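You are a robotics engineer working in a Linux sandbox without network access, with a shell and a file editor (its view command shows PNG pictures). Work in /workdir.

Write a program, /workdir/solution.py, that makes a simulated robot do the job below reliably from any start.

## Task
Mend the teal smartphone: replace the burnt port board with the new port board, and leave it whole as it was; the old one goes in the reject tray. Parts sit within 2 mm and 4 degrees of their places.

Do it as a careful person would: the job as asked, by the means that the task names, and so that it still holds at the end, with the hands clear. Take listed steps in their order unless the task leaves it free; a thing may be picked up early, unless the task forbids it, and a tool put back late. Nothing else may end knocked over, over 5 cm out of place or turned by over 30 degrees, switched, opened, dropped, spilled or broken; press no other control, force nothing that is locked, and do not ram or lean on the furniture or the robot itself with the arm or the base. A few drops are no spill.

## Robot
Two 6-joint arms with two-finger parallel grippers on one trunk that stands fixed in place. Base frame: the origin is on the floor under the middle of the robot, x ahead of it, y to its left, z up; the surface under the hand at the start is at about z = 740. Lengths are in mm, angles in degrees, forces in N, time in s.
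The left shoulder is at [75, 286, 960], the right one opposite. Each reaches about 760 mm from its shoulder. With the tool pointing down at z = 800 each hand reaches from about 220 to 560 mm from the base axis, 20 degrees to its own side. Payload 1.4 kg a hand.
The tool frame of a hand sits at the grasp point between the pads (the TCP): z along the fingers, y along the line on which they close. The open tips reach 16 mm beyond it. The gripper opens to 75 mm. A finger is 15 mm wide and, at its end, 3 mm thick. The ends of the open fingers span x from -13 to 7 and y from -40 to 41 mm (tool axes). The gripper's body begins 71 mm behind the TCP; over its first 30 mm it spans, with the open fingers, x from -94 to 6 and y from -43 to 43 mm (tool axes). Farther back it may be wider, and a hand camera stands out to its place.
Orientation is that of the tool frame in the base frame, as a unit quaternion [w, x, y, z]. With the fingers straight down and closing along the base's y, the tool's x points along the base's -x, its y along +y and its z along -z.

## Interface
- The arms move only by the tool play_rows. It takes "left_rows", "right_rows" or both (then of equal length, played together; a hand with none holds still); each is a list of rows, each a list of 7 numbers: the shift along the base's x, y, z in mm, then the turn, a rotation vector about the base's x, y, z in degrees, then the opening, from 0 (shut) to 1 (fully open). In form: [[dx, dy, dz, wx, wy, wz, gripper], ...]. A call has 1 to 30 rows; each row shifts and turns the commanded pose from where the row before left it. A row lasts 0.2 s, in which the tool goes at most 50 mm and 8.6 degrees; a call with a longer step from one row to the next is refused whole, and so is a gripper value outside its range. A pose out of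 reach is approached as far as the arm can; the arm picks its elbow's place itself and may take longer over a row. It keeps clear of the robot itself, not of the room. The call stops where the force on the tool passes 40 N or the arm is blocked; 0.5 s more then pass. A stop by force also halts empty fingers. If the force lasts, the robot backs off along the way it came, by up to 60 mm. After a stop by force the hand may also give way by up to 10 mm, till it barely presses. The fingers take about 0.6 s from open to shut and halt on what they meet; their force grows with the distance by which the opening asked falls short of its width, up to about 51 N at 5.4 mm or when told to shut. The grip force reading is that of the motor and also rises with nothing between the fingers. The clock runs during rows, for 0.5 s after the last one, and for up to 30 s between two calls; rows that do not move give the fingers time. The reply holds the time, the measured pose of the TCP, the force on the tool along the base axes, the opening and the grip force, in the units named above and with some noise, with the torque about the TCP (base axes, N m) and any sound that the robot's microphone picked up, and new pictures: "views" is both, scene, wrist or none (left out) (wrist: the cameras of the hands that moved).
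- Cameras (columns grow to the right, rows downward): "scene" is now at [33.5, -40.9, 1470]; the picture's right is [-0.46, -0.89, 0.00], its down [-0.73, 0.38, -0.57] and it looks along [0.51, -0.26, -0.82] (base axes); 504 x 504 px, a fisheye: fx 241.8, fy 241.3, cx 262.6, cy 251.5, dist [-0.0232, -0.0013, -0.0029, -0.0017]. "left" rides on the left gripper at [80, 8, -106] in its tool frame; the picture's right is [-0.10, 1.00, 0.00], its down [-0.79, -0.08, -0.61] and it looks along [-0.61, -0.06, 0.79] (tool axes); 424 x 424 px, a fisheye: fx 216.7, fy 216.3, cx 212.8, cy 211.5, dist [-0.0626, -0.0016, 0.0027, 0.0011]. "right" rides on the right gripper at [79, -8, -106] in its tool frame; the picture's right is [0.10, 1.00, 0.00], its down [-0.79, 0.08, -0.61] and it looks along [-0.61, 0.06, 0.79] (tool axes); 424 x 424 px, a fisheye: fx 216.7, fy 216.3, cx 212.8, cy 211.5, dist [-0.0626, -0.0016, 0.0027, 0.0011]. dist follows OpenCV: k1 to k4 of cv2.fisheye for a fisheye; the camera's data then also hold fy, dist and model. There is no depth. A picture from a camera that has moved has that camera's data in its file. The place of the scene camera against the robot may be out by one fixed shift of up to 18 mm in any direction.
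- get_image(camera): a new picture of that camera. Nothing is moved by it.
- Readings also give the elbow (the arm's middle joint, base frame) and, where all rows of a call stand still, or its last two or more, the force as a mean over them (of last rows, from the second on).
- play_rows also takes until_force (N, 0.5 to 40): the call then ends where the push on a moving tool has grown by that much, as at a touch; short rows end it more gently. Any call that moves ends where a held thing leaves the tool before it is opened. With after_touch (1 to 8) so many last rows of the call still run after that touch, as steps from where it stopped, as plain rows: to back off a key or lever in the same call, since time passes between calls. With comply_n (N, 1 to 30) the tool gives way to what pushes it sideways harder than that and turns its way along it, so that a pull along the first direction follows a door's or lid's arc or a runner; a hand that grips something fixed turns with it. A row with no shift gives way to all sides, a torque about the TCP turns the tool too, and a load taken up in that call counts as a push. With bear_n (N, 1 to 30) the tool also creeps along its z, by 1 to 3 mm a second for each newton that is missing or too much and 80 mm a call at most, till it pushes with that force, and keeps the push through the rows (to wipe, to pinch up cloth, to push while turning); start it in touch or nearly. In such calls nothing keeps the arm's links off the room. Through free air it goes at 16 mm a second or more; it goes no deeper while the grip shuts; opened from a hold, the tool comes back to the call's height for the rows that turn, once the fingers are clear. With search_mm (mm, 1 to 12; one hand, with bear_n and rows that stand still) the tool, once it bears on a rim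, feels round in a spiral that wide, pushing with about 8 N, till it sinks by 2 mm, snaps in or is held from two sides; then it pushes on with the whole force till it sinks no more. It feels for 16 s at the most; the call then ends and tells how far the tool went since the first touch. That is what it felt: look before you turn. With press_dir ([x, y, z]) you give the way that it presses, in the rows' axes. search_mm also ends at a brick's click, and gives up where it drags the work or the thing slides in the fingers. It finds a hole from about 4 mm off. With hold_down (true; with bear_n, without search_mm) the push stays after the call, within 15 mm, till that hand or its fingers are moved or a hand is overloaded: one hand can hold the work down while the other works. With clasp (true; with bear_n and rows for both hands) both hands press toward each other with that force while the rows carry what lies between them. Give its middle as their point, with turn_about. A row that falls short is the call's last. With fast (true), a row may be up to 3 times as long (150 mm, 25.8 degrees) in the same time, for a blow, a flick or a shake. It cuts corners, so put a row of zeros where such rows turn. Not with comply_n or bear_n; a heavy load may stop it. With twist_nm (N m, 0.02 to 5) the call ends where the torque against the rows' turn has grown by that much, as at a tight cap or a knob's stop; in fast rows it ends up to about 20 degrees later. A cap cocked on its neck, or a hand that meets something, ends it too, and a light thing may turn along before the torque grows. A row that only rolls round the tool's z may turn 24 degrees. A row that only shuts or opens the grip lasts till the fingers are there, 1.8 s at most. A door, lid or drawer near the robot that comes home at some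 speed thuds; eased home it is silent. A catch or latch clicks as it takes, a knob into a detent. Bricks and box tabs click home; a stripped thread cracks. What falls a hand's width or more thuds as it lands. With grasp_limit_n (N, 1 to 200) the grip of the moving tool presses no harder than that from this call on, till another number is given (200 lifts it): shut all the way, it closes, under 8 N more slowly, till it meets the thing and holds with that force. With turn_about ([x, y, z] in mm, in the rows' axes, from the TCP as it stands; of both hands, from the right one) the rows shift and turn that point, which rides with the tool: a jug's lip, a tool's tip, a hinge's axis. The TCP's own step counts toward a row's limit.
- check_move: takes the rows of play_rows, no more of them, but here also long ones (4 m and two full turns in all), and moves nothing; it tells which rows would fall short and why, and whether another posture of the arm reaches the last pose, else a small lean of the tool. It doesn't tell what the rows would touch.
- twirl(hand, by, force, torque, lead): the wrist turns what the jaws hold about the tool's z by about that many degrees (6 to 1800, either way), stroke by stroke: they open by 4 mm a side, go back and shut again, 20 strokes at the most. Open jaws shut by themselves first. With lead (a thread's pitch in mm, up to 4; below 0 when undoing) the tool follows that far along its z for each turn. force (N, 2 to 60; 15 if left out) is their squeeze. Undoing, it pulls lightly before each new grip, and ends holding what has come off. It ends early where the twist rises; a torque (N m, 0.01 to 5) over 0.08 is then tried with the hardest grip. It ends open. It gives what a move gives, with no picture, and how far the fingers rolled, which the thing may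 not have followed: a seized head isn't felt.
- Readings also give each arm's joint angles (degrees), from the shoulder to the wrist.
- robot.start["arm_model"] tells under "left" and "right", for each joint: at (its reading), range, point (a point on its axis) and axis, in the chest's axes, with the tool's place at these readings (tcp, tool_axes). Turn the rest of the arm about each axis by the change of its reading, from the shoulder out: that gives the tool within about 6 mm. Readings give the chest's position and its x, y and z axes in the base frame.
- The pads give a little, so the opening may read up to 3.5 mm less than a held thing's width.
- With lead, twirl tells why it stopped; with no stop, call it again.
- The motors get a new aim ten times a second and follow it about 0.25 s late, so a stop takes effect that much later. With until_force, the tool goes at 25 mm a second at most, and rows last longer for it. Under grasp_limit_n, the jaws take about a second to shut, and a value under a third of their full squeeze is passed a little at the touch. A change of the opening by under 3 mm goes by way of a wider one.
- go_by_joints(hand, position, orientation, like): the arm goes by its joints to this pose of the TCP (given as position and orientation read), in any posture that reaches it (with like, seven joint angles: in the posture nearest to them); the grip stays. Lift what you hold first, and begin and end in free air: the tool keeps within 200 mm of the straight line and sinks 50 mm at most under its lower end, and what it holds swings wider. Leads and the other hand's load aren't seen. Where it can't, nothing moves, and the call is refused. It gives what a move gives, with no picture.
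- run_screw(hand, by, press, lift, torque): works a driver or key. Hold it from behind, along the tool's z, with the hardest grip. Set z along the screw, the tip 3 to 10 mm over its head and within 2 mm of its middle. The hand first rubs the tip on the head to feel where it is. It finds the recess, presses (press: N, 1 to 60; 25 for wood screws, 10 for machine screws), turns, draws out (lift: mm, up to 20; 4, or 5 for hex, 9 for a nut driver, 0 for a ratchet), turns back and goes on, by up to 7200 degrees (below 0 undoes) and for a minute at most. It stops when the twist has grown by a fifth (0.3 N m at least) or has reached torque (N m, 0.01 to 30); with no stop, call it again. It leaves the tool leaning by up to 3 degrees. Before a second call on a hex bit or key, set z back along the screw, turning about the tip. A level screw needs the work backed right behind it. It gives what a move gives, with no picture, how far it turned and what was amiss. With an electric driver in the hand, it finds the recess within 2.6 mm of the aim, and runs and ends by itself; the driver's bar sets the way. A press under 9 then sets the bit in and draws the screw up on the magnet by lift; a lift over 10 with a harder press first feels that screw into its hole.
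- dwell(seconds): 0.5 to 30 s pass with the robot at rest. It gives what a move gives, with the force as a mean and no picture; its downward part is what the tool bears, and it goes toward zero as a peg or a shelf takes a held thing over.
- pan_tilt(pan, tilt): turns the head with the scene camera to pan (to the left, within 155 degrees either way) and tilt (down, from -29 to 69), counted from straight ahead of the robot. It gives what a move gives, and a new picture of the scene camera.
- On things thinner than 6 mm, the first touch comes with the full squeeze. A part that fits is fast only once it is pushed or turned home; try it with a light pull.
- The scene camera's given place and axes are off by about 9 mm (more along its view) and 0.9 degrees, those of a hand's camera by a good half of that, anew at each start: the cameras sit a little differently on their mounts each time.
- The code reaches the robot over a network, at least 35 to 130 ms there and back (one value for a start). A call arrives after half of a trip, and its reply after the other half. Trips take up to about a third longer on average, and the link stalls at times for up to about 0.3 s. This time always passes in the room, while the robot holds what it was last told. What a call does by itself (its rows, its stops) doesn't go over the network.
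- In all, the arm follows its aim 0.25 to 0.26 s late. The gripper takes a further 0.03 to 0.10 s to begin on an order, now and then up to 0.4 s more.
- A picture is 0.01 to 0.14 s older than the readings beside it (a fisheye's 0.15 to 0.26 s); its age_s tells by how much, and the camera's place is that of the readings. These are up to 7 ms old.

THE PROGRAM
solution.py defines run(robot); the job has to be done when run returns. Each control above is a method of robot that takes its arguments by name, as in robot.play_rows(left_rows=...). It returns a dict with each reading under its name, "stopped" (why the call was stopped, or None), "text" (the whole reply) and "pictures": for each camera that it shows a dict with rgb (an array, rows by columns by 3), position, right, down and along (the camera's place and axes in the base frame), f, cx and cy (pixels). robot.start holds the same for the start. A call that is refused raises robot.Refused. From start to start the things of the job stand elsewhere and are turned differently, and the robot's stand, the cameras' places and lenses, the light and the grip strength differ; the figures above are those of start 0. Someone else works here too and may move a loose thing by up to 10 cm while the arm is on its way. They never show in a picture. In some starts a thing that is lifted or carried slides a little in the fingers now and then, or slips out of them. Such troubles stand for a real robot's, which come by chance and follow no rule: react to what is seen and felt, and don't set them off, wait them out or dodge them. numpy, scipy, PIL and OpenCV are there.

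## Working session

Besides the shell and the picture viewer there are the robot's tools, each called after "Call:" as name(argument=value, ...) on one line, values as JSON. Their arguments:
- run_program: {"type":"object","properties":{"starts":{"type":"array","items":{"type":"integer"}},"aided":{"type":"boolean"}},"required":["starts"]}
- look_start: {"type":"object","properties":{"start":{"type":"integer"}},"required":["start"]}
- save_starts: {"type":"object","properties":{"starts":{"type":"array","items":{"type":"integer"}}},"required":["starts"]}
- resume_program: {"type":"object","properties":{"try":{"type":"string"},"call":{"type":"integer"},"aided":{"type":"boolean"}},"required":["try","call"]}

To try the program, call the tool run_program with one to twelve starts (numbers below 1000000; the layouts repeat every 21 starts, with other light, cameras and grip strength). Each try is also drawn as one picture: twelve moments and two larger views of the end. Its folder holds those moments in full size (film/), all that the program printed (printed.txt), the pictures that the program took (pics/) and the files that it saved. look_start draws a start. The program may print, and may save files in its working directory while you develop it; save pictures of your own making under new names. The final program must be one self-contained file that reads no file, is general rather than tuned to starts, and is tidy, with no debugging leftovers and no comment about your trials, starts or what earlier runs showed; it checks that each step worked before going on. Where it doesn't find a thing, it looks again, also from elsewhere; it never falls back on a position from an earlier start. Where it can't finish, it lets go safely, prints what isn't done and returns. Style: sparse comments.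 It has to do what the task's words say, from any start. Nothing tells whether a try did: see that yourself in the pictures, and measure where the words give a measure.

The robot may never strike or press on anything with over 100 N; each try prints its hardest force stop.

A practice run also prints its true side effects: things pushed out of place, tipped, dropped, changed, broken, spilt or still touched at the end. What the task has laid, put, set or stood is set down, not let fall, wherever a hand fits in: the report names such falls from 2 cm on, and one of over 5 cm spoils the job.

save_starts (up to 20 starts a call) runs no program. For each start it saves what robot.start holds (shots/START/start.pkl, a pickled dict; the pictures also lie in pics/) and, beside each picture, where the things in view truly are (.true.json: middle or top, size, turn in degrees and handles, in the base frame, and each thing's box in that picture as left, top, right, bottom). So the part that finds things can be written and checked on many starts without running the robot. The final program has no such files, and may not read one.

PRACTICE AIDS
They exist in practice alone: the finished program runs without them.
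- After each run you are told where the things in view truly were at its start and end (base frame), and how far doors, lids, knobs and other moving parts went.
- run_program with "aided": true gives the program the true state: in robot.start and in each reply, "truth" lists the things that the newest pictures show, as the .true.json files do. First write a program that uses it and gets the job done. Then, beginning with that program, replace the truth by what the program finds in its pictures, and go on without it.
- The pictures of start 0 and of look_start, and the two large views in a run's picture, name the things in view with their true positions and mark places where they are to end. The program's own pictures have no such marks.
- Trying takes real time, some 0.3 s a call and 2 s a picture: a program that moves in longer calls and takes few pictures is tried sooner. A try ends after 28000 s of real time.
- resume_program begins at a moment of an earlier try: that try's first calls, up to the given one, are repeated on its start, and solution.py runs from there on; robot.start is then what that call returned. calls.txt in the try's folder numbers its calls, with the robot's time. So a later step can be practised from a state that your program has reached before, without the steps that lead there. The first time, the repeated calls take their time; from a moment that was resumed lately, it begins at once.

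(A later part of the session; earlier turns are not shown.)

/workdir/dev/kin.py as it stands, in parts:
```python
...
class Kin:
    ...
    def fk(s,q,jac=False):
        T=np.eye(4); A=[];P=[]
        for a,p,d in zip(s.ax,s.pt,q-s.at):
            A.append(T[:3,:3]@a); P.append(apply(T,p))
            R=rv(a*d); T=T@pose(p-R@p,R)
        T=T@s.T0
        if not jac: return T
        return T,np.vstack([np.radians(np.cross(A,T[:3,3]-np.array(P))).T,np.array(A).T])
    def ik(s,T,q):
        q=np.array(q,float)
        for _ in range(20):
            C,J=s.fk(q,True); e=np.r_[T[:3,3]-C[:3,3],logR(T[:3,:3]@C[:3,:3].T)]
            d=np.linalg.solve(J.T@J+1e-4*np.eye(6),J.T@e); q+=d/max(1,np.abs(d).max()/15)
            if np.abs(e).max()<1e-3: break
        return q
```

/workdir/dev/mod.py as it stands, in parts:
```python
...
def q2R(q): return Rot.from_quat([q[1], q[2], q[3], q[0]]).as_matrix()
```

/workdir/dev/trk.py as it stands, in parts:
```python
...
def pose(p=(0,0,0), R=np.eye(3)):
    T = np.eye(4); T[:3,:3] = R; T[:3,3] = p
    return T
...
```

```bash
cd /workdir/dev; cat base.py trk.py t2.py m2.py f3.py f4.py
```

```text
import numpy as np, cv2, pickle, json
from scipy.spatial.transform import Rotation as Rot
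DOWN = np.diag([-1.0, 1.0, -1.0])
def rv(v): return Rot.from_rotvec(np.radians(np.asarray(v, float))).as_matrix()
def q2R(q): return Rot.from_quat([q[1], q[2], q[3], q[0]]).as_matrix()
def logR(R): return np.degrees(Rot.from_matrix(R).as_rotvec())
LOG = []
class Arm:
    def __init__(s, robot, hand):
        s.r, s.h = robot, hand
        s.last = robot.start
        s.p = np.array(robot.start[hand + '_position'], float)
        s.R = q2R(robot.start[hand + '_orientation'])
        s.g = 1.0
    def pos(s): return np.array(s.last[s.h + '_position'], float)
    def rot(s): return q2R(s.last[s.h + '_orientation'])
    def play(s, rows, **kw):
        rep = s.r.play_rows(**{s.h + '_rows': [[float(x) for x in r] for r in rows]}, **kw)
        s.last = rep
        LOG.append(('play', rep))
        ex=[l for l in rep['text'].split('\n') if not l.startswith(('left_','right_','chest','head','clock','left joints','right joints'))]
        if ex: print('   >>', ex)
        return rep
    def go(s, p=None, R=None, g=None, step=30, still=0, **kw):
        p = s.p if p is None else np.array(p, float)
        R = s.R if R is None else R
        if g is not None: s.g = g
        d = p - s.p; w = logR(R @ s.R.T)
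        n = max(1, int(np.ceil(max(np.linalg.norm(d) / step, np.linalg.norm(w) / 7))))
        rows = [list(d / n) + list(w / n) + [s.g]] * n + [[0] * 6 + [s.g]] * still
        while len(rows) > 30:
            s.play(rows[:30], **kw); rows = rows[30:]
        rep = s.play(rows, **kw)
        s.p, s.R = p, R
        rep['cmd'] = (p.copy(), R.copy())
        s.say()
        return rep
    def home(s, p, n=3, **kw):
        p=np.array(p,float); s.go(p, still=2, **kw)
        for i in range(n): s.go(s.p+p-s.pos(), still=2)
    def say(s, tag=''):
        r = s.last; h = s.h
        print(tag, h, 't', r['clock'], 'cmd', s.p.round(1), 'err', (s.pos() - s.p).round(1), 'rerr', logR(s.rot() @ s.R.T).round(1), 'F', r[h + '_ft_force'], 'w', r[h + '_width'], r[h+'_gripper_force'], r['stopped'], flush=True)
    def shot(s, tag, cam=None):
        rep = s.r.get_image(camera=cam or s.h)
        LOG.append((tag, {**s.last, **rep}))
        return rep
def dump(): pickle.dump(LOG, open('log.pkl', 'wb'))
import numpy as np, cv2
from scipy.spatial.transform import Rotation as Rot
def rv(v): return Rot.from_rotvec(np.radians(np.asarray(v, float))).as_matrix()
def logR(R): return np.degrees(Rot.from_matrix(R).as_rotvec())
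def pose(p=(0,0,0), R=np.eye(3)):
    T = np.eye(4); T[:3,:3] = R; T[:3,3] = p
    return T
inv = np.linalg.inv
def apply(T, P): return np.asarray(P, float) @ T[:3,:3].T + T[:3,3]
def cam_pose(pic):
    R = np.array([pic['right'], pic['down'], pic['along']]).T
    u, _, vt = np.linalg.svd(R)
    return pose(pic['position'], u @ vt)
def pixel(pic, X):
    r = np.hypot(X[...,0], X[...,1]) + 1e-9
    th = np.arctan2(r, X[...,2]); k = pic['dist']; t2 = th*th
    d = th*(1+t2*(k[0]+t2*(k[1]+t2*(k[2]+t2*k[3]))))/r
    return np.stack([pic['f']*d*X[...,0]+pic['cx'], pic['fy']*d*X[...,1]+pic['cy']], -1)
def ray(pic, uv):
    uv=np.asarray(uv,float)
    x=(uv[...,0]-pic['cx'])/pic['f']; y=(uv[...,1]-pic['cy'])/pic['fy']
    d=np.hypot(x,y)+1e-9; th=d.copy(); k=pic['dist']
    for _ in range(8):
        t2=th*th; th=d/(1+t2*(k[0]+t2*(k[1]+t2*(k[2]+t2*k[3]))))
    return np.stack([np.sin(th)*x/d,np.sin(th)*y/d,np.cos(th)],-1)
def sample(img, uv):
    uv = uv.astype(np.float32); sh = uv.shape[:-1]
    uv = uv.reshape(sh[0], -1, 2)
    return cv2.remap(img, uv[...,0], uv[...,1], cv2.INTER_LINEAR).reshape(sh + img.shape[2:])
def flat(pic, T, c, w, h, s, img=None):
    """T: object in camera. top view, up=+x, left=+y"""
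    Y, X = np.meshgrid(w/2-np.arange(int(w*s))/s, h/2-np.arange(int(h*s))/s)
    P = np.stack([X, Y, 0*X], -1) + c
    uv = pixel(pic, apply(T, P)).astype(np.float32)
    return cv2.remap(pic['rgb'] if img is None else img, uv[...,0], uv[...,1], cv2.INTER_CUBIC)
# edge rows: x y z, outward nx ny nz, colour weights (inside minus outside)
def seg(a, b, out, col, n):
    a, b = np.array(a, float), np.array(b, float)
    t = (np.arange(n)[:,None]+0.5)/n
    return np.hstack([a+t*(b-a), np.tile(out, (n,1)), np.tile(col, (n,1))])
def arc(c, r, a0, a1, col, n):
    a = np.radians(a0+(np.arange(n)+0.5)/n*(a1-a0))
    d = np.stack([np.cos(a), np.sin(a), 0*a], -1)
    return np.hstack([np.array(c)+r*d, d, np.tile(col, (n,1))])
def geom(pic, T, E):
    tan = np.cross([0,0,1.], E[:,3:6])
    p = pixel(pic, apply(T, E[:,:3]))
    t = pixel(pic, apply(T, E[:,:3]+0.2*tan))-p
    o = pixel(pic, apply(T, E[:,:3]+0.2*E[:,3:6]))-p
    t /= np.linalg.norm(t, axis=1, keepdims=True)
    n = np.stack([t[:,1], -t[:,0]], -1)
    n *= np.sign((n*o).sum(1, keepdims=True))
    return p, t, n
def search(pic, T, E, r, mask=None):
    img = pic['rgb'].astype(np.float32)
    p, t, n = geom(pic, T, E)
    s = np.arange(-r-1.5, r+1.51, 0.5)
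    uv = p[:,None,None]+s[None,:,None,None]*n[:,None,None]+np.array([-1,0,1.])[None,None,:,None]*t[:,None,None]
    prof = (sample(img, uv).mean(2)*E[:,None,6:9]).sum(-1)
    g = prof[:,:-4]+prof[:,1:-3]-prof[:,3:-1]-prof[:,4:]
    ss = s[2:-2]
    k = np.argmax((g*np.exp(-0.5*(ss/(1.2*r))**2))[:,1:-1], 1)+1
    i = np.arange(len(E))
    a, b, c = g[i,k-1], g[i,k], g[i,k+1]
    d = ss[k]+0.5*np.clip(0.5*(a-c)/np.minimum(a-2*b+c, -1e-6), -1, 1)
    ok = (np.hypot(p[:,0]-212, p[:,1]-212) < 205) & (b > 12)
    if mask is not None: ok &= sample(mask, p[:,None])[:,0] < 0.5
    return p+d[:,None]*n, n, ok*np.minimum(b/40, 1), b
def nudge(T, x, c):
    return T @ pose(c + x[:3], rv(x[3:])) @ pose(-c)
def track(pic, T, E, ranges=(8,6,4,3,2,2), mask=None, sig=(30,30,30,10,10,10)):
    c = E[:,:3].mean(0); x = np.zeros(6); T0 = T; sig=np.array(sig,float)
    for r in ranges:
        q, n, w, b = search(pic, nudge(T0,x,c), E, r, mask)
        f = lambda x: ((pixel(pic, apply(nudge(T0,x,c), E[:,:3]))-q)*n).sum(1)
        for _ in range(3):
            e = f(x)
            J = np.stack([(f(x+0.01*v)-e)/0.01 for v in np.eye(6)], 1)
            ww = w/(1+(e/(0.25*r))**2)**2
            H = J.T@(J*ww[:,None])+np.diag(1/sig**2)
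            x = x-np.linalg.solve(H, J.T@(ww*e)+x/sig**2)
    e = f(x); good = (w > 0) & (np.abs(e) < 0.7)
    return nudge(T0,x,c), good.mean(), (q,n,w,e)
def draw(pic, T, E, s=3, info=None, crop=None):
    im = cv2.resize(pic['rgb'], None, fx=s, fy=s, interpolation=cv2.INTER_CUBIC)
    p = (pixel(pic, apply(T, E[:,:3]))+0.5)*s-0.5
    for i,a in enumerate(p):
        col = (255,255,0) if info is None else ((0,255,0) if info[2][i]>0 and abs(info[3][i])<0.7 else (255,0,255))
        cv2.circle(im, (int(round(a[0])), int(round(a[1]))), 1, col, -1)
    if crop:
        lo=np.clip(p.min(0)-crop,0,None).astype(int); hi=(p.max(0)+crop).astype(int)
        im=im[lo[1]:hi[1],lo[0]:hi[0]]
    return im[::-1,::-1]
import numpy as np, cv2, pickle
from scipy.spatial.transform import Rotation as Rot
from trk import rv, logR, pose, inv, apply, cam_pose, pixel, ray, sample, flat, nudge
def q2R(q): return Rot.from_quat([q[1], q[2], q[3], q[0]]).as_matrix()
def line(a, b, col, n, trim=0.0):
    a, b = np.array(a, float), np.array(b, float)
    t = trim+(1-2*trim)*(np.arange(n)[:,None]+0.5)/n
    return np.hstack([a+t*(b-a), np.tile((b-a)/np.linalg.norm(b-a), (n,1)), np.tile(col, (n,1))])
def arc(c, r, col, n, a0=0, a1=360):
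    a = np.radians(a0+(np.arange(n)+0.5)/n*(a1-a0))
    return np.hstack([np.array(c)+r*np.stack([np.cos(a), np.sin(a), 0*a], -1), np.stack([-np.sin(a), np.cos(a), 0*a], -1), np.tile(col, (n,1))])
def geom(pic, T, E):
    p = pixel(pic, apply(T, E[:,:3]))
    t = pixel(pic, apply(T, E[:,:3]+0.2*E[:,3:6]))-p
    t /= np.linalg.norm(t, axis=1, keepdims=True)
    return p, t, np.stack([-t[:,1], t[:,0]], -1)
def search(pic, T, E, r, mask=None):
    img = pic['rgb'].astype(np.float32)
    p, t, n = geom(pic, T, E)
    s = np.arange(-r-1.5, r+1.51, 0.5)
    uv = p[:,None,None]+s[None,:,None,None]*n[:,None,None]+np.array([-1,0,1.])[None,None,:,None]*t[:,None,None]
    prof = (sample(img, uv).mean(2)*E[:,None,6:9]).sum(-1)
    g = prof[:,:-4]+prof[:,1:-3]-prof[:,3:-1]-prof[:,4:]
    ss = s[2:-2]
    k = np.argmax((g*np.exp(-0.5*(ss/(1.2*r))**2))[:,1:-1], 1)+1
    i = np.arange(len(E))
    a, b, c = g[i,k-1], g[i,k], g[i,k+1]
    d = ss[k]+0.5*np.clip(0.5*(a-c)/np.minimum(a-2*b+c, -1e-6), -1, 1)
    ok = (np.hypot(p[:,0]-212, p[:,1]-212) < 205) & (b > 12)
    if mask is not None: ok &= sample(mask, p[:,None])[:,0] < 0.5
    return p+d[:,None]*n, n, ok*np.minimum(b/40, 1), b
def shift_scores(pic, T, E, reach):
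    img = cv2.GaussianBlur(pic['rgb'].astype(np.float32), (0,0), 1.0)
    gy, gx = np.gradient(img, axis=(0,1))
    p, t, n = geom(pic, T, E)
    s = np.arange(-reach, reach+1); grid = np.stack(np.meshgrid(s, s), -1)
    uv = p[:,None,None]+grid
    g = ((sample(gx, uv)*n[:,None,None,:1]+sample(gy, uv)*n[:,None,None,1:])*E[:,None,None,6:9]).sum(-1)
    return np.clip(g/8, -0.3, 1).mean(0), grid
def bundle(model, par, free, views, Ts, rounds=(6,4,3,2,2), prior=None, c=np.zeros(3)):
    """views: (pic, pose index, arg); model(par, arg, cam) -> E, ok"""
    par=dict(par); Ts=list(Ts); nf=len(free); N=nf+6*len(Ts)
    for r in rounds:
        obs=[]
        for p,k,arg in views:
            cam=inv(Ts[k])[:3,3]
            E,ok=model(par,arg,cam)
            q,n,w,b=search(p,Ts[k],E,r,p.get('mask'))
            obs.append((q,n,w*ok,cam))
        for it in range(3):
            H=np.eye(N)*1e-3; g=np.zeros(N); es=[]
            for (p,k,arg),(q,n,w,cam) in zip(views,obs):
                T=Ts[k]
                def f(T,E): return ((pixel(p,apply(T,E[:,:3]))-q)*n).sum(1)
                E=model(par,arg,cam)[0]; e=f(T,E)
                J=np.zeros((len(e),N))
                for j,nm in enumerate(free): J[:,j]=(f(T,model({**par,nm:par[nm]+0.01},arg,cam)[0])-e)/0.01
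                for j in range(6): J[:,nf+6*k+j]=(f(nudge(T,0.01*np.eye(6)[j],c),E)-e)/0.01
                ww=w/(1+(e/(0.3*r))**2)**2
                H+=J.T@(J*ww[:,None]); g+=J.T@(ww*e); es.append(e[w>0])
            if prior:
                for k,T in enumerate(Ts):
                    e=prior(k,T); J=np.stack([(prior(k,nudge(T,0.01*v,c))-e)/0.01 for v in np.eye(6)],1)
                    s=slice(nf+6*k,nf+6*k+6); H[s,s]+=J.T@J; g[s]+=J.T@e
            d=-np.linalg.solve(H,g)
            for j,nm in enumerate(free): par[nm]+=d[j]
            Ts=[nudge(T,d[nf+6*k:nf+6*k+6],c) for k,T in enumerate(Ts)]
        es=np.concatenate(es)
    print(r,'mad',np.median(np.abs(es)).round(3),'inl',(np.abs(es)<0.7).mean().round(2))
    sd=np.sqrt(np.diag(np.linalg.inv(H)))*0.25
    print({k:(round(float(par[k]),2),round(float(sd[i]),2)) for i,k in enumerate(free)})
    return par,Ts
def draw(pic, T, E, s=3, crop=None, col=(255,255,0), gamma=0.7):
    im = cv2.resize((255*(pic['rgb']/255.)**gamma).astype(np.uint8), None, fx=s, fy=s, interpolation=cv2.INTER_CUBIC)
    p = (pixel(pic, apply(T, E[:,:3]))+0.5)*s-0.5
    for i,a in enumerate(p): cv2.circle(im, (int(round(a[0])), int(round(a[1]))), 1, col, -1)
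    if crop:
        lo=np.clip(p.min(0)-crop,0,None).astype(int); hi=(p.max(0)+crop).astype(int)
        im=im[lo[1]:hi[1],lo[0]:hi[0]]
    return im[::-1,::-1]
from t2 import *
Wh=[1,0,0]; Or=[0.3,-.2,-1]; Te=[-1,0.2,0.2]; Dk=[-0.3,-0.4,-0.5]
def box(x0,x1,y0,y1,z,col,step=3,trim=1.5):
    c=[(x0,y0,z),(x1,y0,z),(x1,y1,z),(x0,y1,z)]; E=[]
    for i in range(4):
        a,b=c[i],c[(i+1)%4]; l=np.hypot(a[0]-b[0],a[1]-b[1])
        E.append(line(a,b,col,max(2,int(round(l/step+0.23))),trim/l))
    return np.vstack(E)
def rounded(hx,hy,r,z,col,n,c=(0,0)):
    E=[]
    for i,(sx,sy) in enumerate(((1,1),(-1,1),(-1,-1),(1,-1))):
        E.append(arc([c[0]+sx*(hx-r),c[1]+sy*(hy-r),z],r,col,n[0],90*i,90*i+90))
    for s in (1,-1):
        E.append(line([c[0]+s*hx,c[1]-s*(hy-r),z],[c[0]+s*hx,c[1]+s*(hy-r),z],col,n[2]))
        E.append(line([c[0]+s*(hx-r),c[1]+s*hy,z],[c[0]-s*(hx-r),c[1]+s*hy,z],col,n[1]))
    return np.vstack(E)
def facing(E,cam):
    d=cam-E[:,:3]
    return (d[:,0]*E[:,4]-d[:,1]*E[:,3])/d[:,2]
def holder(q,closed,cam):
    E=[];ok=[]
    def add(e,v=True): E.append(e); ok.append(np.broadcast_to(v,len(e)))
    z=q['zp']; hx,hy=q['hx'],q['hy']; zc=q['zc']
    for s in (1,-1):
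        e=line([s*hx,-98*s,z],[s*hx,98*s,z],Wh,50); add(e,facing(e,cam)<0.05)
        e=line([55*s,s*hy,z],[-55*s,s*hy,z],Wh,30); add(e,facing(e,cam)<0.05)
        for y in (q['yc'],-q['yc']):
            w=q['wc']; xo=q['xo']
            add(line([s*xo,y-8*s,zc],[s*xo,y+8*s,zc],Or,6))
            add(line([s*47,y-s*w,zc],[s*53,y-s*w,zc],Or,4)); add(line([s*53,y+s*w,zc],[s*47,y+s*w,zc],Or,4))
        add(line([13*s,s*q['yo'],zc],[-13*s,s*q['yo'],zc],Or,8)); w=q['we']
        add(line([s*w,s*88,zc],[s*w,s*94,zc],Or,4)); add(line([-s*w,s*94,zc],[-s*w,s*88,zc],Or,4))
    if closed:
        e=rounded(q['cx'],q['cy'],q['r'],q['zt'],Te,(5,16,40)); add(e,facing(e,cam)<0)
        e=arc([0,q['ky'],q['zk']],q['kr'],Wh,40); add(e,facing(e,cam)<0.03)
    return np.vstack(E),np.concatenate(ok)
HP=dict(zp=763.2,hx=57.2,hy=99.4,zc=765.7,yc=32,wc=9.95,xo=54.1,yo=95.6,we=15,cx=37.5,cy=80,r=9.7,zt=775,ky=8,kr=17.45,zk=796)
def track(pic,T,E,ranges=(8,6,4,3,2,2),mask=None,sig=(30,30,30,10,10,10)):
    c=E[:,:3].mean(0); x=np.zeros(6); T0=T; sig=np.array(sig,float)
    for r in ranges:
        q,n,w,b=search(pic,nudge(T0,x,c),E,r,mask)
        f=lambda x:((pixel(pic,apply(nudge(T0,x,c),E[:,:3]))-q)*n).sum(1)
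        for _ in range(3):
            e=f(x); J=np.stack([(f(x+0.01*v)-e)/0.01 for v in np.eye(6)],1)
            ww=w/(1+(e/(0.25*r))**2)**2
            x=x-np.linalg.solve(J.T@(J*ww[:,None])+np.diag(1/sig**2),J.T@(ww*e)+x/sig**2)
    return nudge(T0,x,c),((w>0)&(np.abs(f(x))<0.7)).mean()
def coarse(p,T,E,reach=30):
    s,g=shift_scores(p,T,E,reach); d=g[np.unravel_index(s.argmax(),s.shape)]
    c=apply(T,E[:,:3].mean(0)); r=ray(p,pixel(p,c)+d)*np.linalg.norm(c)
    return pose(r-c)@T
def tool(r): return pose(r['right_position'],q2R(r['right_orientation']))
import sys; sys.path.insert(0,'dev')
from t2 import *
from vis import grid, save, up
np.set_printoptions(linewidth=200,suppress=True,precision=2)
S=[3,5,7,8,9,10,12,13,14,15,17,19]
Ls=[pickle.load(open(f'runs/006_start{i}/log.pkl','rb')) for i in S]
N0=pickle.load(open('tmp/N0.pkl','rb'))
Dk=[-0.3,-0.4,-0.5]
def fingers(q,w,cam=None):
    E=[]
    for s in (1,-1):
        P=lambda x,dy,z:[x,s*(w/2+dy),z]
        A=P(q['xa'],q['d0'],q['za']); B=P(q['xa'],q['db'],q['za']); K=P(q['xk'],q['dk'],q['zk']); Sh=P(q['xs'],q['ds'],-45)
        F=P(q['xf'],q['d0'],q['za']); G=P(q['xg'],q['dg'],-40)
        for a,b,n,tr in ((G,F,30,0.02),(F,A,5,0.15),(A,B,3,0.4),(B,K,12,0.08),(K,Sh,20,0.08)):
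            E.append(line(a,b,Dk,n,tr) if s<0 else line(b,a,Dk,n,tr))
    E=np.vstack(E)
    return E,np.ones(len(E))
par=dict(xa=7,za=16,d0=0.4,db=2.4,xk=6,dk=7.6,zk=-8,xs=12,ds=20,xf=-1,xg=-50,dg=0.4)
if __name__=='__main__':
    views=[];Ts=[]
    for k,L in enumerate(Ls):
        V=[(r['pictures']['right'],k,r['right_width']) for t,r in L if t=='f']
        views+=V
        best=None
        for dz in (-8,-4,0,4,8):
            T=pose([0,0,dz])@N0[k]; sc=0
            for p,_,w in V:
                s,g=shift_scores(p,T,fingers(par,w)[0],20); sc=sc+s
            i=np.unravel_index(sc.argmax(),sc.shape)
            if best is None or sc.max()>best[0]: best=(sc.max(),dz,g[i])
        print(best)
        Ts.append(pose([*(best[2]*140/217),best[1]])@N0[k])
    def prior(k,T):
        D=inv(N0[k]@inv(T))
        D=N0[k]@inv(T)
        return 0.25*np.r_[D[:3,3]/3.3,logR(D[:3,:3])/0.35]
    free=[k for k in par if k not in()]
    par,Ts=bundle(fingers,par,free,views,Ts,(6,6,4,3,2,2,2),prior)
    for k,T in enumerate(Ts):
        D=N0[k]@inv(T); print(S[k],D[:3,3],logR(D[:3,:3]), inv(T)[:3,3])
    save(grid([draw(p,Ts[k],fingers(par,w)[0],4,30) for p,k,w in views[::7][:6]],3))
    pickle.dump((par,Ts),open('tmp/fing.pkl','wb'))
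import sys; sys.path.insert(0,'dev')
from m2 import *
from f3 import fingers,S,Ls,N0
par,Ts=pickle.load(open('tmp/fing.pkl','rb'))
views=[(r['pictures']['right'],k,r['right_width']) for k,L in enumerate(Ls) for t,r in L if t=='f']
def prior(k,T):
    D=N0[k]@inv(T); return 0.25*np.r_[D[:3,3]/3.3,logR(D[:3,:3])/0.35]
Ts=[T@pose([par['xa']-7,0,par['za']-16]) for T in Ts]
for k in ('xf','xg'): par[k]-=par['xa']-7
par['zk']+=16-par['za']; par.update(xa=7,xk=7,xs=7,za=16)
par,Ts=bundle(fingers,par,[k for k in par if k not in('xa','xk','xs','za')],views,Ts,(3,2,2,2),prior)
pickle.dump((par,Ts),open('tmp/fing2.pkl','wb'))
V=[];HT=[];info=[]
for k,L in enumerate(Ls):
    c=np.array([t['centre'] for t in L[1][1]['truth'] if t['name']=='phone holder'][0])*[1,1,0]
    for t,r in L:
        if t in 'ht':
            p=r['pictures']['right']; T=Ts[k]@inv(tool(r))@pose(c)
            E,ok=holder(HP,1,inv(T)[:3,3]); E=E[ok>0]
            T,g=track(p,coarse(p,T,E),E)
            V.append((p,len(V),1)); HT.append(T); info.append((k,t,r,c))
hp,HT=bundle(holder,HP,[k for k in HP if k not in('cx','cy','zt')],V,HT,(3,2,2),c=np.array([0,0,770.]))
for (k,t,r,c),T in zip(info,HT):
    W=pose(c)@inv(T)@Ts[k]; B=tool(r)
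    print(S[k],t,'true-read',W[:3,3]-B[:3,3],logR(W[:3,:3]@B[:3,:3].T), *(['tips',apply(W,[[7,12,16],[7,-12,16],[-7,12,16],[-7,-12,16]])[:,2]] if t=='t' else []))
```

```bash
cd /workdir; cat dev/vis.py dev/kin.py dev/e3.py dev/mod.py; sed -i 's/return np.clip(g\/8, -0.3, 1).mean(0), grid/return np.clip(-g\/8, -0.3, 1).mean(0), grid/' dev/t2.py; time python dev/f3.py | tail -30; time python dev/f4.py
```

```text
import numpy as np, cv2, pickle
def project(pic, P):
    P=np.asarray(P,float)-np.asarray(pic['position'])
    x=P@np.asarray(pic['right']); y=P@np.asarray(pic['down']); z=P@np.asarray(pic['along'])
    r=np.hypot(x,y)+1e-9; th=np.arctan2(r,z); k=pic['dist']; t2=th*th
    d=th*(1+t2*(k[0]+t2*(k[1]+t2*(k[2]+t2*k[3]))))
    return np.stack([pic['f']*d*x/r+pic['cx'], pic['fy']*d*y/r+pic['cy']],-1)
def plane(pic,o,u,v,w,h,s):
    X,Y=np.meshgrid(np.arange(int(w*s))/s-w/2,np.arange(int(h*s))/s-h/2)
    P=np.asarray(o,float)+X[...,None]*np.asarray(u,float)+Y[...,None]*np.asarray(v,float)
    uv=project(pic,P).astype(np.float32)
    return cv2.remap(pic['rgb'],uv[...,0],uv[...,1],cv2.INTER_CUBIC)
def top(pic,c,w,h,s): return plane(pic,c,[0,-1,0],[-1,0,0],w,h,s)
def grid(ims,n):
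    h=max(i.shape[0] for i in ims); w=max(i.shape[1] for i in ims)
    ims=[cv2.copyMakeBorder(i,0,h-i.shape[0],0,w-i.shape[1],cv2.BORDER_CONSTANT) for i in ims]
    while len(ims)%n: ims.append(np.zeros_like(ims[0]))
    return np.vstack([np.hstack(ims[i:i+n]) for i in range(0,len(ims),n)])
def save(im,name='a'): cv2.imwrite(f'/workdir/tmp/{name}.png',np.ascontiguousarray(im[...,::-1]))
def up(im,s): return cv2.resize(im,None,fx=s,fy=s,interpolation=cv2.INTER_CUBIC)
from mod import *
class Kin:
    def __init__(s, start, hand):
        m=start['arm_model'][hand]; s.use=[0,1,3,4,5,6]
        base=np.array(start['chest position'])
        s.at=np.array(m['at'])[s.use]; s.pt=np.array(m['point'])[s.use]+base; s.ax=np.array(m['axis'])[s.use]
        s.ax/=np.linalg.norm(s.ax,axis=1,keepdims=True)
        s.lim=np.array(m['range'])[s.use]
        u,_,vt=np.linalg.svd(np.array(m['tool_axes']).T)
        s.T0=pose(np.array(m['tcp'])+base,u@vt)
    def fk(s,q,jac=False):
        T=np.eye(4); A=[];P=[]
        for a,p,d in zip(s.ax,s.pt,q-s.at):
            A.append(T[:3,:3]@a); P.append(apply(T,p))
            R=rv(a*d); T=T@pose(p-R@p,R)
        T=T@s.T0
        if not jac: return T
        return T,np.vstack([np.radians(np.cross(A,T[:3,3]-np.array(P))).T,np.array(A).T])
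    def ik(s,T,q):
        q=np.array(q,float)
        for _ in range(20):
            C,J=s.fk(q,True); e=np.r_[T[:3,3]-C[:3,3],logR(T[:3,:3]@C[:3,:3].T)]
            d=np.linalg.solve(J.T@J+1e-4*np.eye(6),J.T@e); q+=d/max(1,np.abs(d).max()/15)
            if np.abs(e).max()<1e-3: break
        return q
def run(robot):
    R, L = Arm(robot, 'right'), Arm(robot, 'left')
    L.go([280, 300, 1000])
    c=np.array([t['centre'] for t in robot.start['truth'] if t['name']=='phone holder'][0])*[1,1,0]
    LOG.append(('start',robot.start))
    R.go(c+[-70,-170,900], DOWN)
    R.go(c+[-70,-170,815], DOWN, still=2); R.shot('f')
    for g in (0.65,0.33,0.05):
        R.go(g=g,still=4); R.shot('f')
    R.go(c+[-20,-100,860], g=1)
    R.go(c+[0,0,850], still=3); R.shot('h')
    R.go(c+[-15,10,850], rv([0,0,45])@DOWN, still=3); R.shot('h')
    R.go(c+[-20,40,850], rv([0,0,90])@DOWN, still=3); R.shot('h')
    R.go(c+[-10,55,820], g=0.3, still=3); R.shot('h')
    R.go(c+[-10,55,765], step=8, still=3); R.shot('t')
    R.go(c+[-10,55,850])
    dump()
from ba import *
Wh=[1,0,0]; Or=[0.3,-.2,-1]; Te=[-1,0.2,0.2]
HP=dict(zp=763.2,hx=57.2,hy=99.4,zc=765.7,yc=32,wc=9.95,xo=54.1,yo=95.6,we=15)
def holder(q,cam):
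    E=[];ok=[]
    def add(e,v=True): E.append(e); ok.append(np.broadcast_to(v,len(e)))
    z=q['zp']; hx,hy=q['hx'],q['hy']
    for s in (1,-1):
        add(seg([s*hx,-98,z],[s*hx,98,z],[s,0,0],Wh,50), s*cam[0]<hx+20)
        add(seg([-55,s*hy,z],[55,s*hy,z],[0,s,0],Wh,30), s*cam[1]<hy+20)
        zc=q['zc']
        for y in (q['yc'],-q['yc']):
            add(seg([s*q['xo'],y-8,zc],[s*q['xo'],y+8,zc],[s,0,0],Or,6))
            for u in (1,-1): add(seg([s*47,y+u*q['wc'],zc],[s*53,y+u*q['wc'],zc],[0,u,0],Or,4))
        add(seg([-13,s*q['yo'],zc],[13,s*q['yo'],zc],[0,s,0],Or,8))
        for u in (1,-1): add(seg([u*q['we'],s*88,zc],[u*q['we'],s*95,zc],[u,0,0],Or,4))
    return np.vstack(E),np.concatenate(ok)
def hold_pose(p,c):
    T=inv(cam_pose(p))@pose(c)
    E,ok=holder(HP,inv(T)[:3,3])
    T,g,info=track(p,T,E[ok],(12,10,8,6,4,3,2))
    return T,g
def q2R(q): return Rot.from_quat([q[1], q[2], q[3], q[0]]).as_matrix()
(np.float64(3.737491348310765), 0, array([ -1, -12]))
(np.float64(3.461454187039851), 4, array([-13,  -7]))
(np.float64(3.6532144516395584), -4, array([7, 3]))
(np.float64(3.516004495352527), -8, array([-1,  5]))
(np.float64(3.617157114934476), 8, array([-3,  9]))
(np.float64(3.699584442357224), 4, array([ 5, -6]))
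(np.float64(3.468857649838691), 4, array([-13,   8]))
(np.float64(3.653254397819258), 4, array([-3, -1]))
(np.float64(3.4754423964553753), 0, array([-7,  7]))
(np.float64(3.7152231229645993), 0, array([ 2, -1]))
(np.float64(3.5781666856137155), 0, array([-3,  4]))
(np.float64(3.706833522533186), 8, array([-1,  6]))
2 mad 0.113 inl 0.97
{'xa': (7.86, 0.87), 'za': (14.97, 0.87), 'd0': (-0.06, 0.01), 'db': (2.63, 0.02), 'xk': (7.35, 0.86), 'dk': (7.55, 0.03), 'zk': (-11.49, 0.87), 'xs': (7.4, 0.86), 'ds': (21.34, 0.36), 'xf': (-6.09, 0.87), 'xg': (-53.14, 1.13), 'dg': (2.43, 0.04)}
3 [0.1  7.77 0.2 ] [0.39 0.2  0.22] [  74.86   -7.66 -110.05]
5 [ 8.45  5.25 -2.22] [0.16 0.05 0.1 ] [  77.87    1.31 -111.77]
7 [-3.31 -0.01  4.36] [ 0.13 -0.32  0.29] [  76.19  -10.85 -103.44]
8 [-0.85 -2.77  9.54] [-0.3   0.61  0.04] [ 75.55  -7.88 -97.58]
9 [ 1.6  -3.31 -5.77] [0.66 0.16 0.2 ] [  86.17   -7.26 -109.45]
10 [-5.6   3.72 -0.08] [ 0.04  0.89 -0.89] [  76.5   -12.76 -109.32]
12 [ 7.54 -3.62 -3.06] [0.23 0.54 0.13] [  85.5    -1.04 -107.17]
13 [ 1.4   0.18 -2.21] [-0.38  0.12 -0.35] [  81.02   -6.27 -108.69]
14 [ 3.42 -3.79  2.16] [ 0.09  0.48 -0.17] [  81.9    -4.56 -102.78]
15 [-2.84  1.23  0.79] [-0.26  0.71  0.1 ] [  77.52  -10.66 -106.96]
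17 [ 2.82 -1.2   0.93] [ 0.15 -0.4  -0.22] [  80.35   -5.37 -105.32]
19 [-0.12 -2.39 -4.07] [0.52 0.35 0.54] [  84.11   -8.1  -108.57]
2 mad 0.111 inl 0.97
{'d0': (0.0, 0.01), 'db': (2.68, 0.02), 'dk': (7.5, 0.02), 'zk': (-10.98, 0.08), 'ds': (21.71, 0.04), 'xf': (-6.88, 0.08), 'xg': (-53.54, 0.13), 'dg': (2.4, 0.02)}
2 mad 0.119 inl 0.98
{'zp': (763.34, 0.03), 'hx': (56.92, 0.01), 'hy': (99.43, 0.02), 'zc': (765.8, 0.03), 'yc': (31.96, 0.01), 'wc': (9.97, 0.01), 'xo': (54.14, 0.01), 'yo': (95.74, 0.02), 'we': (14.97, 0.01), 'r': (9.64, 0.04), 'ky': (7.93, 0.02), 'kr': (17.49, 0.01), 'zk': (795.67, 0.05)}
3 h true-read [ 2.97 -1.28  1.14] [-2.1  -0.84 -0.23]
3 h true-read [ 2.31 -0.76  1.22] [-2.27 -0.96 -0.27]
3 h true-read [ 1.54 -0.76  1.96] [-2.14 -1.33 -0.24]
3 h true-read [ 1.93 -0.87  2.48] [-2.02 -1.45 -0.15]
3 t true-read [ 1.8  -0.86  3.44] [-2.12 -1.42 -0.16] tips [776.75 777.59 776.34 777.17]
5 h true-read [ 2.34 -1.79  1.55] [-1.34 -0.45  0.28]
5 h true-read [ 2.18 -1.26  1.65] [-1.36 -0.56  0.21]
5 h true-read [ 1.64 -1.31  1.08] [-1.28 -0.86  0.31]
5 h true-read [ 2.16 -1.42  1.56] [-1.17 -0.92  0.37]
5 t true-read [ 2.39 -1.65  2.8 ] [-1.3  -0.79  0.39] tips [777.37 778.07 777.15 777.85]
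7 h true-read [-0.49  7.11  2.45] [ 0.05 -7.28 -0.19]
7 h true-read [-0.96 10.32  3.52] [ 0.58 -7.21 -0.15]
7 h true-read [-3.14 13.54  6.6 ] [ 1.63 -7.29 -0.13]
7 h true-read [-3.4  13.63  6.36] [ 1.71 -7.32 -0.13]
7 t true-read [-3.26 14.99  7.04] [ 1.78 -7.35 -0.15] tips [777.01 780.31 777.5  780.8 ]
8 h true-read [ 2.37 -5.86  2.33] [-2.63  4.08  3.07]
8 h true-read [ 4.22 -7.1   2.21] [-2.97  4.05  3.03]
8 h true-read [ 5.17 -8.25  0.61] [-3.59  3.64  3.07]
8 h true-read [ 5.88 -8.74  1.49] [-3.59  3.65  3.07]
8 t true-read [ 5.19 -9.49  3.64] [-3.86  3.55  3.07] tips [778.75 777.56 777.83 776.64]
9 h true-read [ 3.01 -6.6   1.2 ] [-0.29  1.33  0.79]
9 h true-read [ 3.76 -6.87  0.29] [-0.76  1.62  0.65]
9 h true-read [ 3.71 -6.82 -0.89] [-0.93  1.37  0.72]
9 h true-read [ 4.01 -7.63 -1.26] [-0.92  1.5   0.76]
9 t true-read [ 4.31 -8.6   0.05] [-1.05  1.39  0.76] tips [777.53 777.25 777.45 777.17]
10 h true-read [ 1.8  -2.48  2.47] [0.15 0.84 2.4 ]
10 h true-read [ 2.4  -1.92  2.1 ] [-0.03  0.85  2.33]
10 h true-read [ 2.59 -1.6   1.5 ] [-0.14  0.95  2.4 ]
10 h true-read [ 3.04 -1.76  1.9 ] [-0.23  0.85  2.47]
10 t true-read [ 3.12 -2.07  3.03] [-0.45  0.6   2.46] tips [777.26 777.27 777.19 777.21]
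12 h true-read [ 2.27 -1.54  1.06] [-0.76  0.13 -0.27]
12 h true-read [ 1.4  -1.52  0.6 ] [-0.75 -0.03 -0.29]
12 h true-read [ 0.65 -1.53  0.16] [-0.93 -0.26 -0.31]
12 h true-read [ 0.83 -2.05  0.69] [-0.86 -0.2  -0.26]
12 t true-read [ 1.11 -2.12  1.54] [-0.86 -0.25 -0.24] tips [776.9  777.28 776.81 777.19]
13 h true-read [0.85 0.72 1.77] [ 0.97 -1.39  0.45]
13 h true-read [0.36 1.59 0.64] [ 0.93 -1.14  0.25]
13 h true-read [-0.58  2.51  0.35] [ 1.01 -1.07  0.29]
13 h true-read [-0.56  1.98  0.36] [ 1.05 -1.18  0.44]
13 t true-read [-0.72  2.41  1.42] [ 0.98 -1.26  0.56] tips [776.68 777.42 777.04 777.78]
14 h true-read [  4.86 -11.07   0.47] [-2.21  3.    2.97]
14 h true-read [  7.04 -11.52  -0.09] [-2.64  2.88  2.96]
14 h true-read [  8.27 -11.75  -1.68] [-3.09  2.4   3.01]
14 h true-read [  8.54 -12.44  -1.58] [-3.08  2.45  2.94]
14 t true-read [  8.07 -13.29   0.38] [-3.26  2.48  3.08] tips [778.34 777.5  777.7  776.86]
15 h true-read [ 2.16 -3.21  1.49] [1.18 2.08 0.66]
15 h true-read [ 1.42 -3.01  0.19] [0.9  2.4  0.39]
15 h true-read [ 0.63 -3.08 -1.63] [0.66 2.25 0.52]
15 h true-read [ 1.09 -3.58 -1.16] [0.8  2.27 0.61]
15 t true-read [ 0.92 -3.24  0.35] [0.49 2.22 0.7 ] tips [777.05 776.56 777.15 776.66]
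17 h true-read [ 1.23 -0.44  1.78] [ 0.1  -1.29 -0.61]
17 h true-read [0.41 0.65 1.54] [ 0.06 -1.37 -0.69]
17 h true-read [-0.59  0.88  1.78] [ 0.16 -1.4  -0.62]
17 h true-read [-0.52  0.57  2.07] [ 0.25 -1.31 -0.54]
17 t true-read [-0.55  1.05  2.74] [ 0.19 -1.3  -0.52] tips [776.68 777.5  776.81 777.62]
19 h true-read [ 1.23 -0.77  2.51] [ 0.82 -0.95  3.76]
19 h true-read [2.31 1.25 1.73] [ 0.92 -0.4   3.61]
19 h true-read [2.24 3.44 1.25] [ 1.02 -0.43  3.78]
19 h true-read [2.42 2.92 1.68] [ 0.93 -0.45  3.73]
19 t true-read [2.08 2.87 2.63] [ 0.85 -0.51  3.77] tips [777.63 778.2  777.87 778.44]
real	0m9.104s
user	0m7.978s
sys	0m1.754s

real	0m15.422s
user	0m22.523s
sys	0m1.032s
```

```bash
cd /workdir; cat > dev/k1.py <<'EOF'
import sys; sys.path.insert(0,'dev')
from kin import *
import pickle
np.set_printoptions(linewidth=200,suppress=True,precision=2)
for st in (3,7,14):
    L=pickle.load(open(f'runs/006_start{st}/log.pkl','rb'))
    s0=[r for t,r in L if t=='start'][0]
    K=Kin(s0,'right')
    if st==3: print(K.at,K.pt,K.ax,K.lim,K.T0,sep='\n')
    A=[];B=[]
    for t,r in L[2:]:
        if t!='play' or 'cmd' not in r: continue
        q=np.array(r['right_joint angles'])[K.use]
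        q=K.ik(pose(r['right_position'],q2R(r['right_orientation'])),q)
        qc=K.ik(pose(*r['cmd']),q)
        T,J=K.fk(q,True)
        tau=np.degrees(J[:3].T@np.array(r['right_ft_force']))/1000+J[3:].T@np.array(r['right_wrist_torque'])
        print(st,q.round(0),'lag',qc-q,'tau',tau,r['right_ft_force'])
        A.append(np.radians(qc-q));B.append(tau)
    A=np.array(A);B=np.array(B)
    print([np.polyfit(A[:,j],B[:,j],1) for j in range(6)])
EOF
python dev/k1.py
```

```text
[30.5  14.71 90.06 74.95 89.47 30.47]
[[  60.1 -300.2  919.1]
 [  77.3 -290.   960. ]
 [ 135.1 -256.  1215.3]
 [ 352.4 -128.  1210.9]
 [ 386.7 -107.8 1137.1]
 [ 352.7 -127.4 1101.6]]
[[ 0.    0.    1.  ]
 [-0.51  0.86  0.  ]
 [-0.51  0.86  0.  ]
 [-0.51  0.86  0.  ]
 [-0.86 -0.51 -0.  ]
 [-0.    0.01 -1.  ]]
[[-148.  173.]
 [ -88.  118.]
 [   2.  175.]
 [ -88.   88.]
 [   2.  178.]
 [-118.  118.]]
[[  -1.     -0.     -0.    308.6 ]
 [  -0.      1.      0.01 -126.1 ]
 [   0.      0.01   -1.    970.6 ]
 [   0.      0.      0.      1.  ]]
3 [ 2. 23. 95. 62. 90.  3.] lag [-0.11  0.2  -0.43 -0.45  0.03 -0.22] tau [ 0.25  0.94  2.23  1.43 -0.17  0.1 ] [-6.1, 0.7, -1.7]
3 [  2.  30. 104.  45.  90.   3.] lag [-0.04  0.43  0.82 -0.68 -0.02 -0.15] tau [ 0.2  -0.24 -0.01  0.19 -0.1   0.07] [-0.4, 0.7, 1.1]
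3 [  2.  30. 104.  45.  90.   3.] lag [ 0.08  0.45  0.51 -0.28 -0.03 -0.15] tau [-0.11 -0.3  -0.41 -0.15  0.01  0.06] [0.9, -0.1, 0.7]
3 [  2.  30. 104.  45.  90.   2.] lag [ 0.11  0.46  0.51 -0.28 -0.03 -0.12] tau [-0.06 -0.3  -0.14  0.09  0.01  0.03] [-0.1, -0.1, 1.1]
3 [  2.  30. 104.  45.  90.   2.] lag [ 0.09  0.38  0.58 -0.39 -0.02  0.32] tau [-0.   -0.3  -0.02  0.2  -0.04  0.01] [-0.5, 0.0, 1.3]
3 [11. 38. 81. 61. 90. 11.] lag [ 0.66  0.64 -0.42  0.16  0.16  0.66] tau [ 0.12  1.    2.2   1.5   0.02 -0.1 ] [-6.5, -1.2, -1.1]
3 [22. 51. 60. 68. 90. 22.] lag [ 0.42  0.3   0.36 -0.02  0.36  0.53] tau [ 0.32  0.54  1.57  1.41 -0.08 -0.09] [-5.8, -1.9, 0.1]
3 [ 29.  50.  64.  67.  90. -16.] lag [ 0.3  -1.02  0.21 -0.19  0.34 -0.18] tau [-0.64 -0.29 -1.34 -1.3   0.24 -0.12] [5.4, 1.1, -0.8]
3 [ 35.  48.  67.  65.  90. -54.] lag [ 0.41 -1.01  0.47 -0.32  0.32 -0.23] tau [-0.25 -0.89 -1.53 -1.07  0.11 -0.15] [4.3, 2.0, 0.9]
3 [ 36.  53.  63.  64.  90. -54.] lag [ 0.3   0.48 -0.02 -0.74  0.3   0.3 ] tau [-0.38  1.05  2.04  1.61  0.02  0.23] [-5.2, -4.2, -0.3]
3 [ 36.  56.  66.  58.  90. -54.] lag [ 0.16  2.09  1.94 -3.33 -0.01  0.16] tau [ 0.32 -4.15 -2.75 -0.43  0.11 -0.15] [2.4, 2.2, 8.6]
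3 [ 36.  53.  59.  69.  90. -54.] lag [ 0.15 -1.28 -0.26  0.28 -0.08  0.23] tau [-0.12  0.8   0.49 -0.01 -0.04  0.01] [-0.3, -0.5, -1.9]
[array([-15.13,   0.03]), array([-44.43,  -0.04]), array([-111.15,    0.88]), array([12.02,  0.4 ]), array([15.2 , -0.02]), array([-2.34, -0.01])]
7 [-5. 23. 95. 62. 90. -5.] lag [ 0.02  0.98 -0.63 -0.24  0.01 -0.33] tau [ 0.24  0.22  1.17  0.94 -0.13  0.11] [-3.8, 1.3, 0.0]
7 [ -5.  30. 104.  45.  90.  -5.] lag [ 0.08  0.69  0.64 -0.63 -0.05 -0.26] tau [ 0.23 -0.2  -0.11  0.11 -0.12  0.04] [0.2, 0.7, 0.9]
7 [ -6.  30. 104.  45.  90.  -5.] lag [ 0.14  0.7   0.17 -0.17 -0.05 -0.2 ] tau [ 0.   -0.5  -0.3   0.08  0.02 -0.  ] [0.1, 0.0, 1.7]
7 [ -5.  30. 104.  45.  90.  -5.] lag [ 0.08  0.58  0.28 -0.28 -0.06 -0.15] tau [ 0.05 -0.03  0.48  0.45 -0.04  0.04] [-1.7, 0.4, 0.9]
7 [ -6.  30. 104.  45.  90.  -5.] lag [ 0.14  0.6   0.26 -0.28 -0.06 -0.09] tau [ 0.05 -0.31  0.12  0.32 -0.03 -0.01] [-1.0, 0.2, 1.5]
7 [ 5. 36. 84. 59. 90.  5.] lag [ 0.15  0.97 -0.98  0.59  0.07  0.15] tau [-0.32  0.84  2.13  1.46  0.15 -0.13] [-6.5, -1.6, -0.8]
7 [17. 45. 70. 64. 90. 17.] lag [ 0.02  1.21 -1.35  0.74  0.41  0.13] tau [ 0.24  0.29  0.79  0.62 -0.12 -0.08] [-2.8, -0.5, -0.1]
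7 [ 23.  45.  74.  62.  90. -21.] lag [ 0.44 -0.85 -0.1   0.14  0.24 -0.51] tau [-0.04  0.01 -1.02 -1.03 -0.02 -0.04] [4.0, 1.5, -1.2]
7 [ 30.  42.  79.  60.  90. -59.] lag [ 0.28 -0.96  0.14  0.15  0.3  -0.61] tau [ 0.24 -0.28 -1.02 -0.84 -0.09 -0.12] [2.9, 2.0, -0.3]
7 [ 31.  46.  76.  58.  90. -59.] lag [ 0.39  0.36 -0.11 -0.81  0.33  0.39] tau [-0.53  0.37  1.21  1.    0.16  0.11] [-3.0, -2.9, 0.5]
7 [ 31.  50.  78.  52.  90. -59.] lag [ 0.22  2.19  1.61 -3.2  -0.08  0.3 ] tau [ 0.42 -3.8  -2.24 -0.05  0.17 -0.04] [0.7, 1.4, 8.9]
7 [ 31.  46.  72.  63.  90. -59.] lag [ 0.12 -1.06  0.24  0.12 -0.05  0.12] tau [-0.05  0.43  0.32  0.02 -0.04 -0.01] [-0.4, -0.4, -1.1]
[array([-49.13,   0.19]), array([-35.45,   0.03]), array([-67.18,   0.15]), array([4.48, 0.28]), array([-2.83, -0.  ]), array([ 1.4 , -0.01])]
14 [ 12.  14. 107.  59.  90.  12.] lag [-0.4  -0.2  -0.22 -0.15 -0.47 -0.41] tau [ 0.15 -0.03  0.04  0.04 -0.04  0.07] [-0.4, 0.6, 0.1]
14 [ 12.  22. 117.  41.  90.  12.] lag [-0.43  0.81  0.24 -0.46 -0.48 -0.55] tau [ 0.15 -0.42 -0.32  0.04 -0.04  0.07] [0.1, 0.7, 1.6]
14 [ 12.  22. 117.  40.  90.  12.] lag [-0.49  0.9  -0.16 -0.14 -0.48 -0.61] tau [ 0.33 -0.27 -0.17  0.09 -0.21  0.1 ] [-0.2, 1.3, 1.2]
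14 [ 12.  22. 117.  40.  90.  12.] lag [-0.48  0.92 -0.22 -0.1  -0.48 -0.6 ] tau [-0.15 -0.36 -0.33 -0.    0.12 -0.01] [0.5, -0.4, 1.3]
14 [ 12.  22. 117.  40.  90.  12.] lag [-0.47  0.83 -0.1  -0.23 -0.46 -0.59] tau [ 0.05 -0.19 -0.13  0.04 -0.03  0.08] [0.0, 0.4, 0.8]
14 [20. 30. 94. 55. 90. 20.] lag [-0.17  0.48 -0.89  0.91 -0.31 -0.17] tau [-0.01  0.85  2.42  1.64  0.06 -0.16] [-6.7, -2.9, -0.6]
14 [31. 45. 71. 63. 90. 31.] lag [-0.17  0.74 -0.53  0.66 -0.12 -0.05] tau [-0.28  0.5   1.21  0.92  0.14 -0.14] [-3.0, -2.9, -0.3]
14 [37. 46. 70. 64. 90. -7.] lag [ 0.21 -0.17  0.97 -0.3   0.1  -0.38] tau [-0.27 -0.32 -0.72 -0.55  0.06 -0.04] [2.3, 0.9, 0.2]
14 [ 44.  46.  70.  64.  90. -45.] lag [ 0.22 -0.18  0.23 -0.17  0.23 -0.26] tau [ 0.01 -0.47 -0.99 -0.75  0.02 -0.08] [2.4, 2.1, 0.3]
14 [ 45.  51.  66.  63.  90. -45.] lag [ 0.15  0.66  0.07 -0.62  0.12  0.15] tau [-0.25  0.46  1.03  0.86  0.05  0.08] [-2.1, -2.6, 0.1]
14 [ 45.  54.  68.  57.  90. -45.] lag [ 0.09  2.74  1.68 -3.62  0.    0.01] tau [ 0.24 -3.8  -1.5   0.7   0.15  0.03] [-1.4, -0.6, 9.7]
14 [ 45.  52.  62.  67.  90. -45.] lag [ 0.21 -1.77 -0.16  0.33 -0.01  0.21] tau [-0.13  1.05  1.06  0.47 -0.03  0.05] [-1.7, -1.9, -1.9]
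[array([-17.39,  -0.06]), array([-50.13,   0.17]), array([-73.11,   0.23]), array([2.3 , 0.31]), array([8.21, 0.05]), array([-3.24, -0.01])]
```

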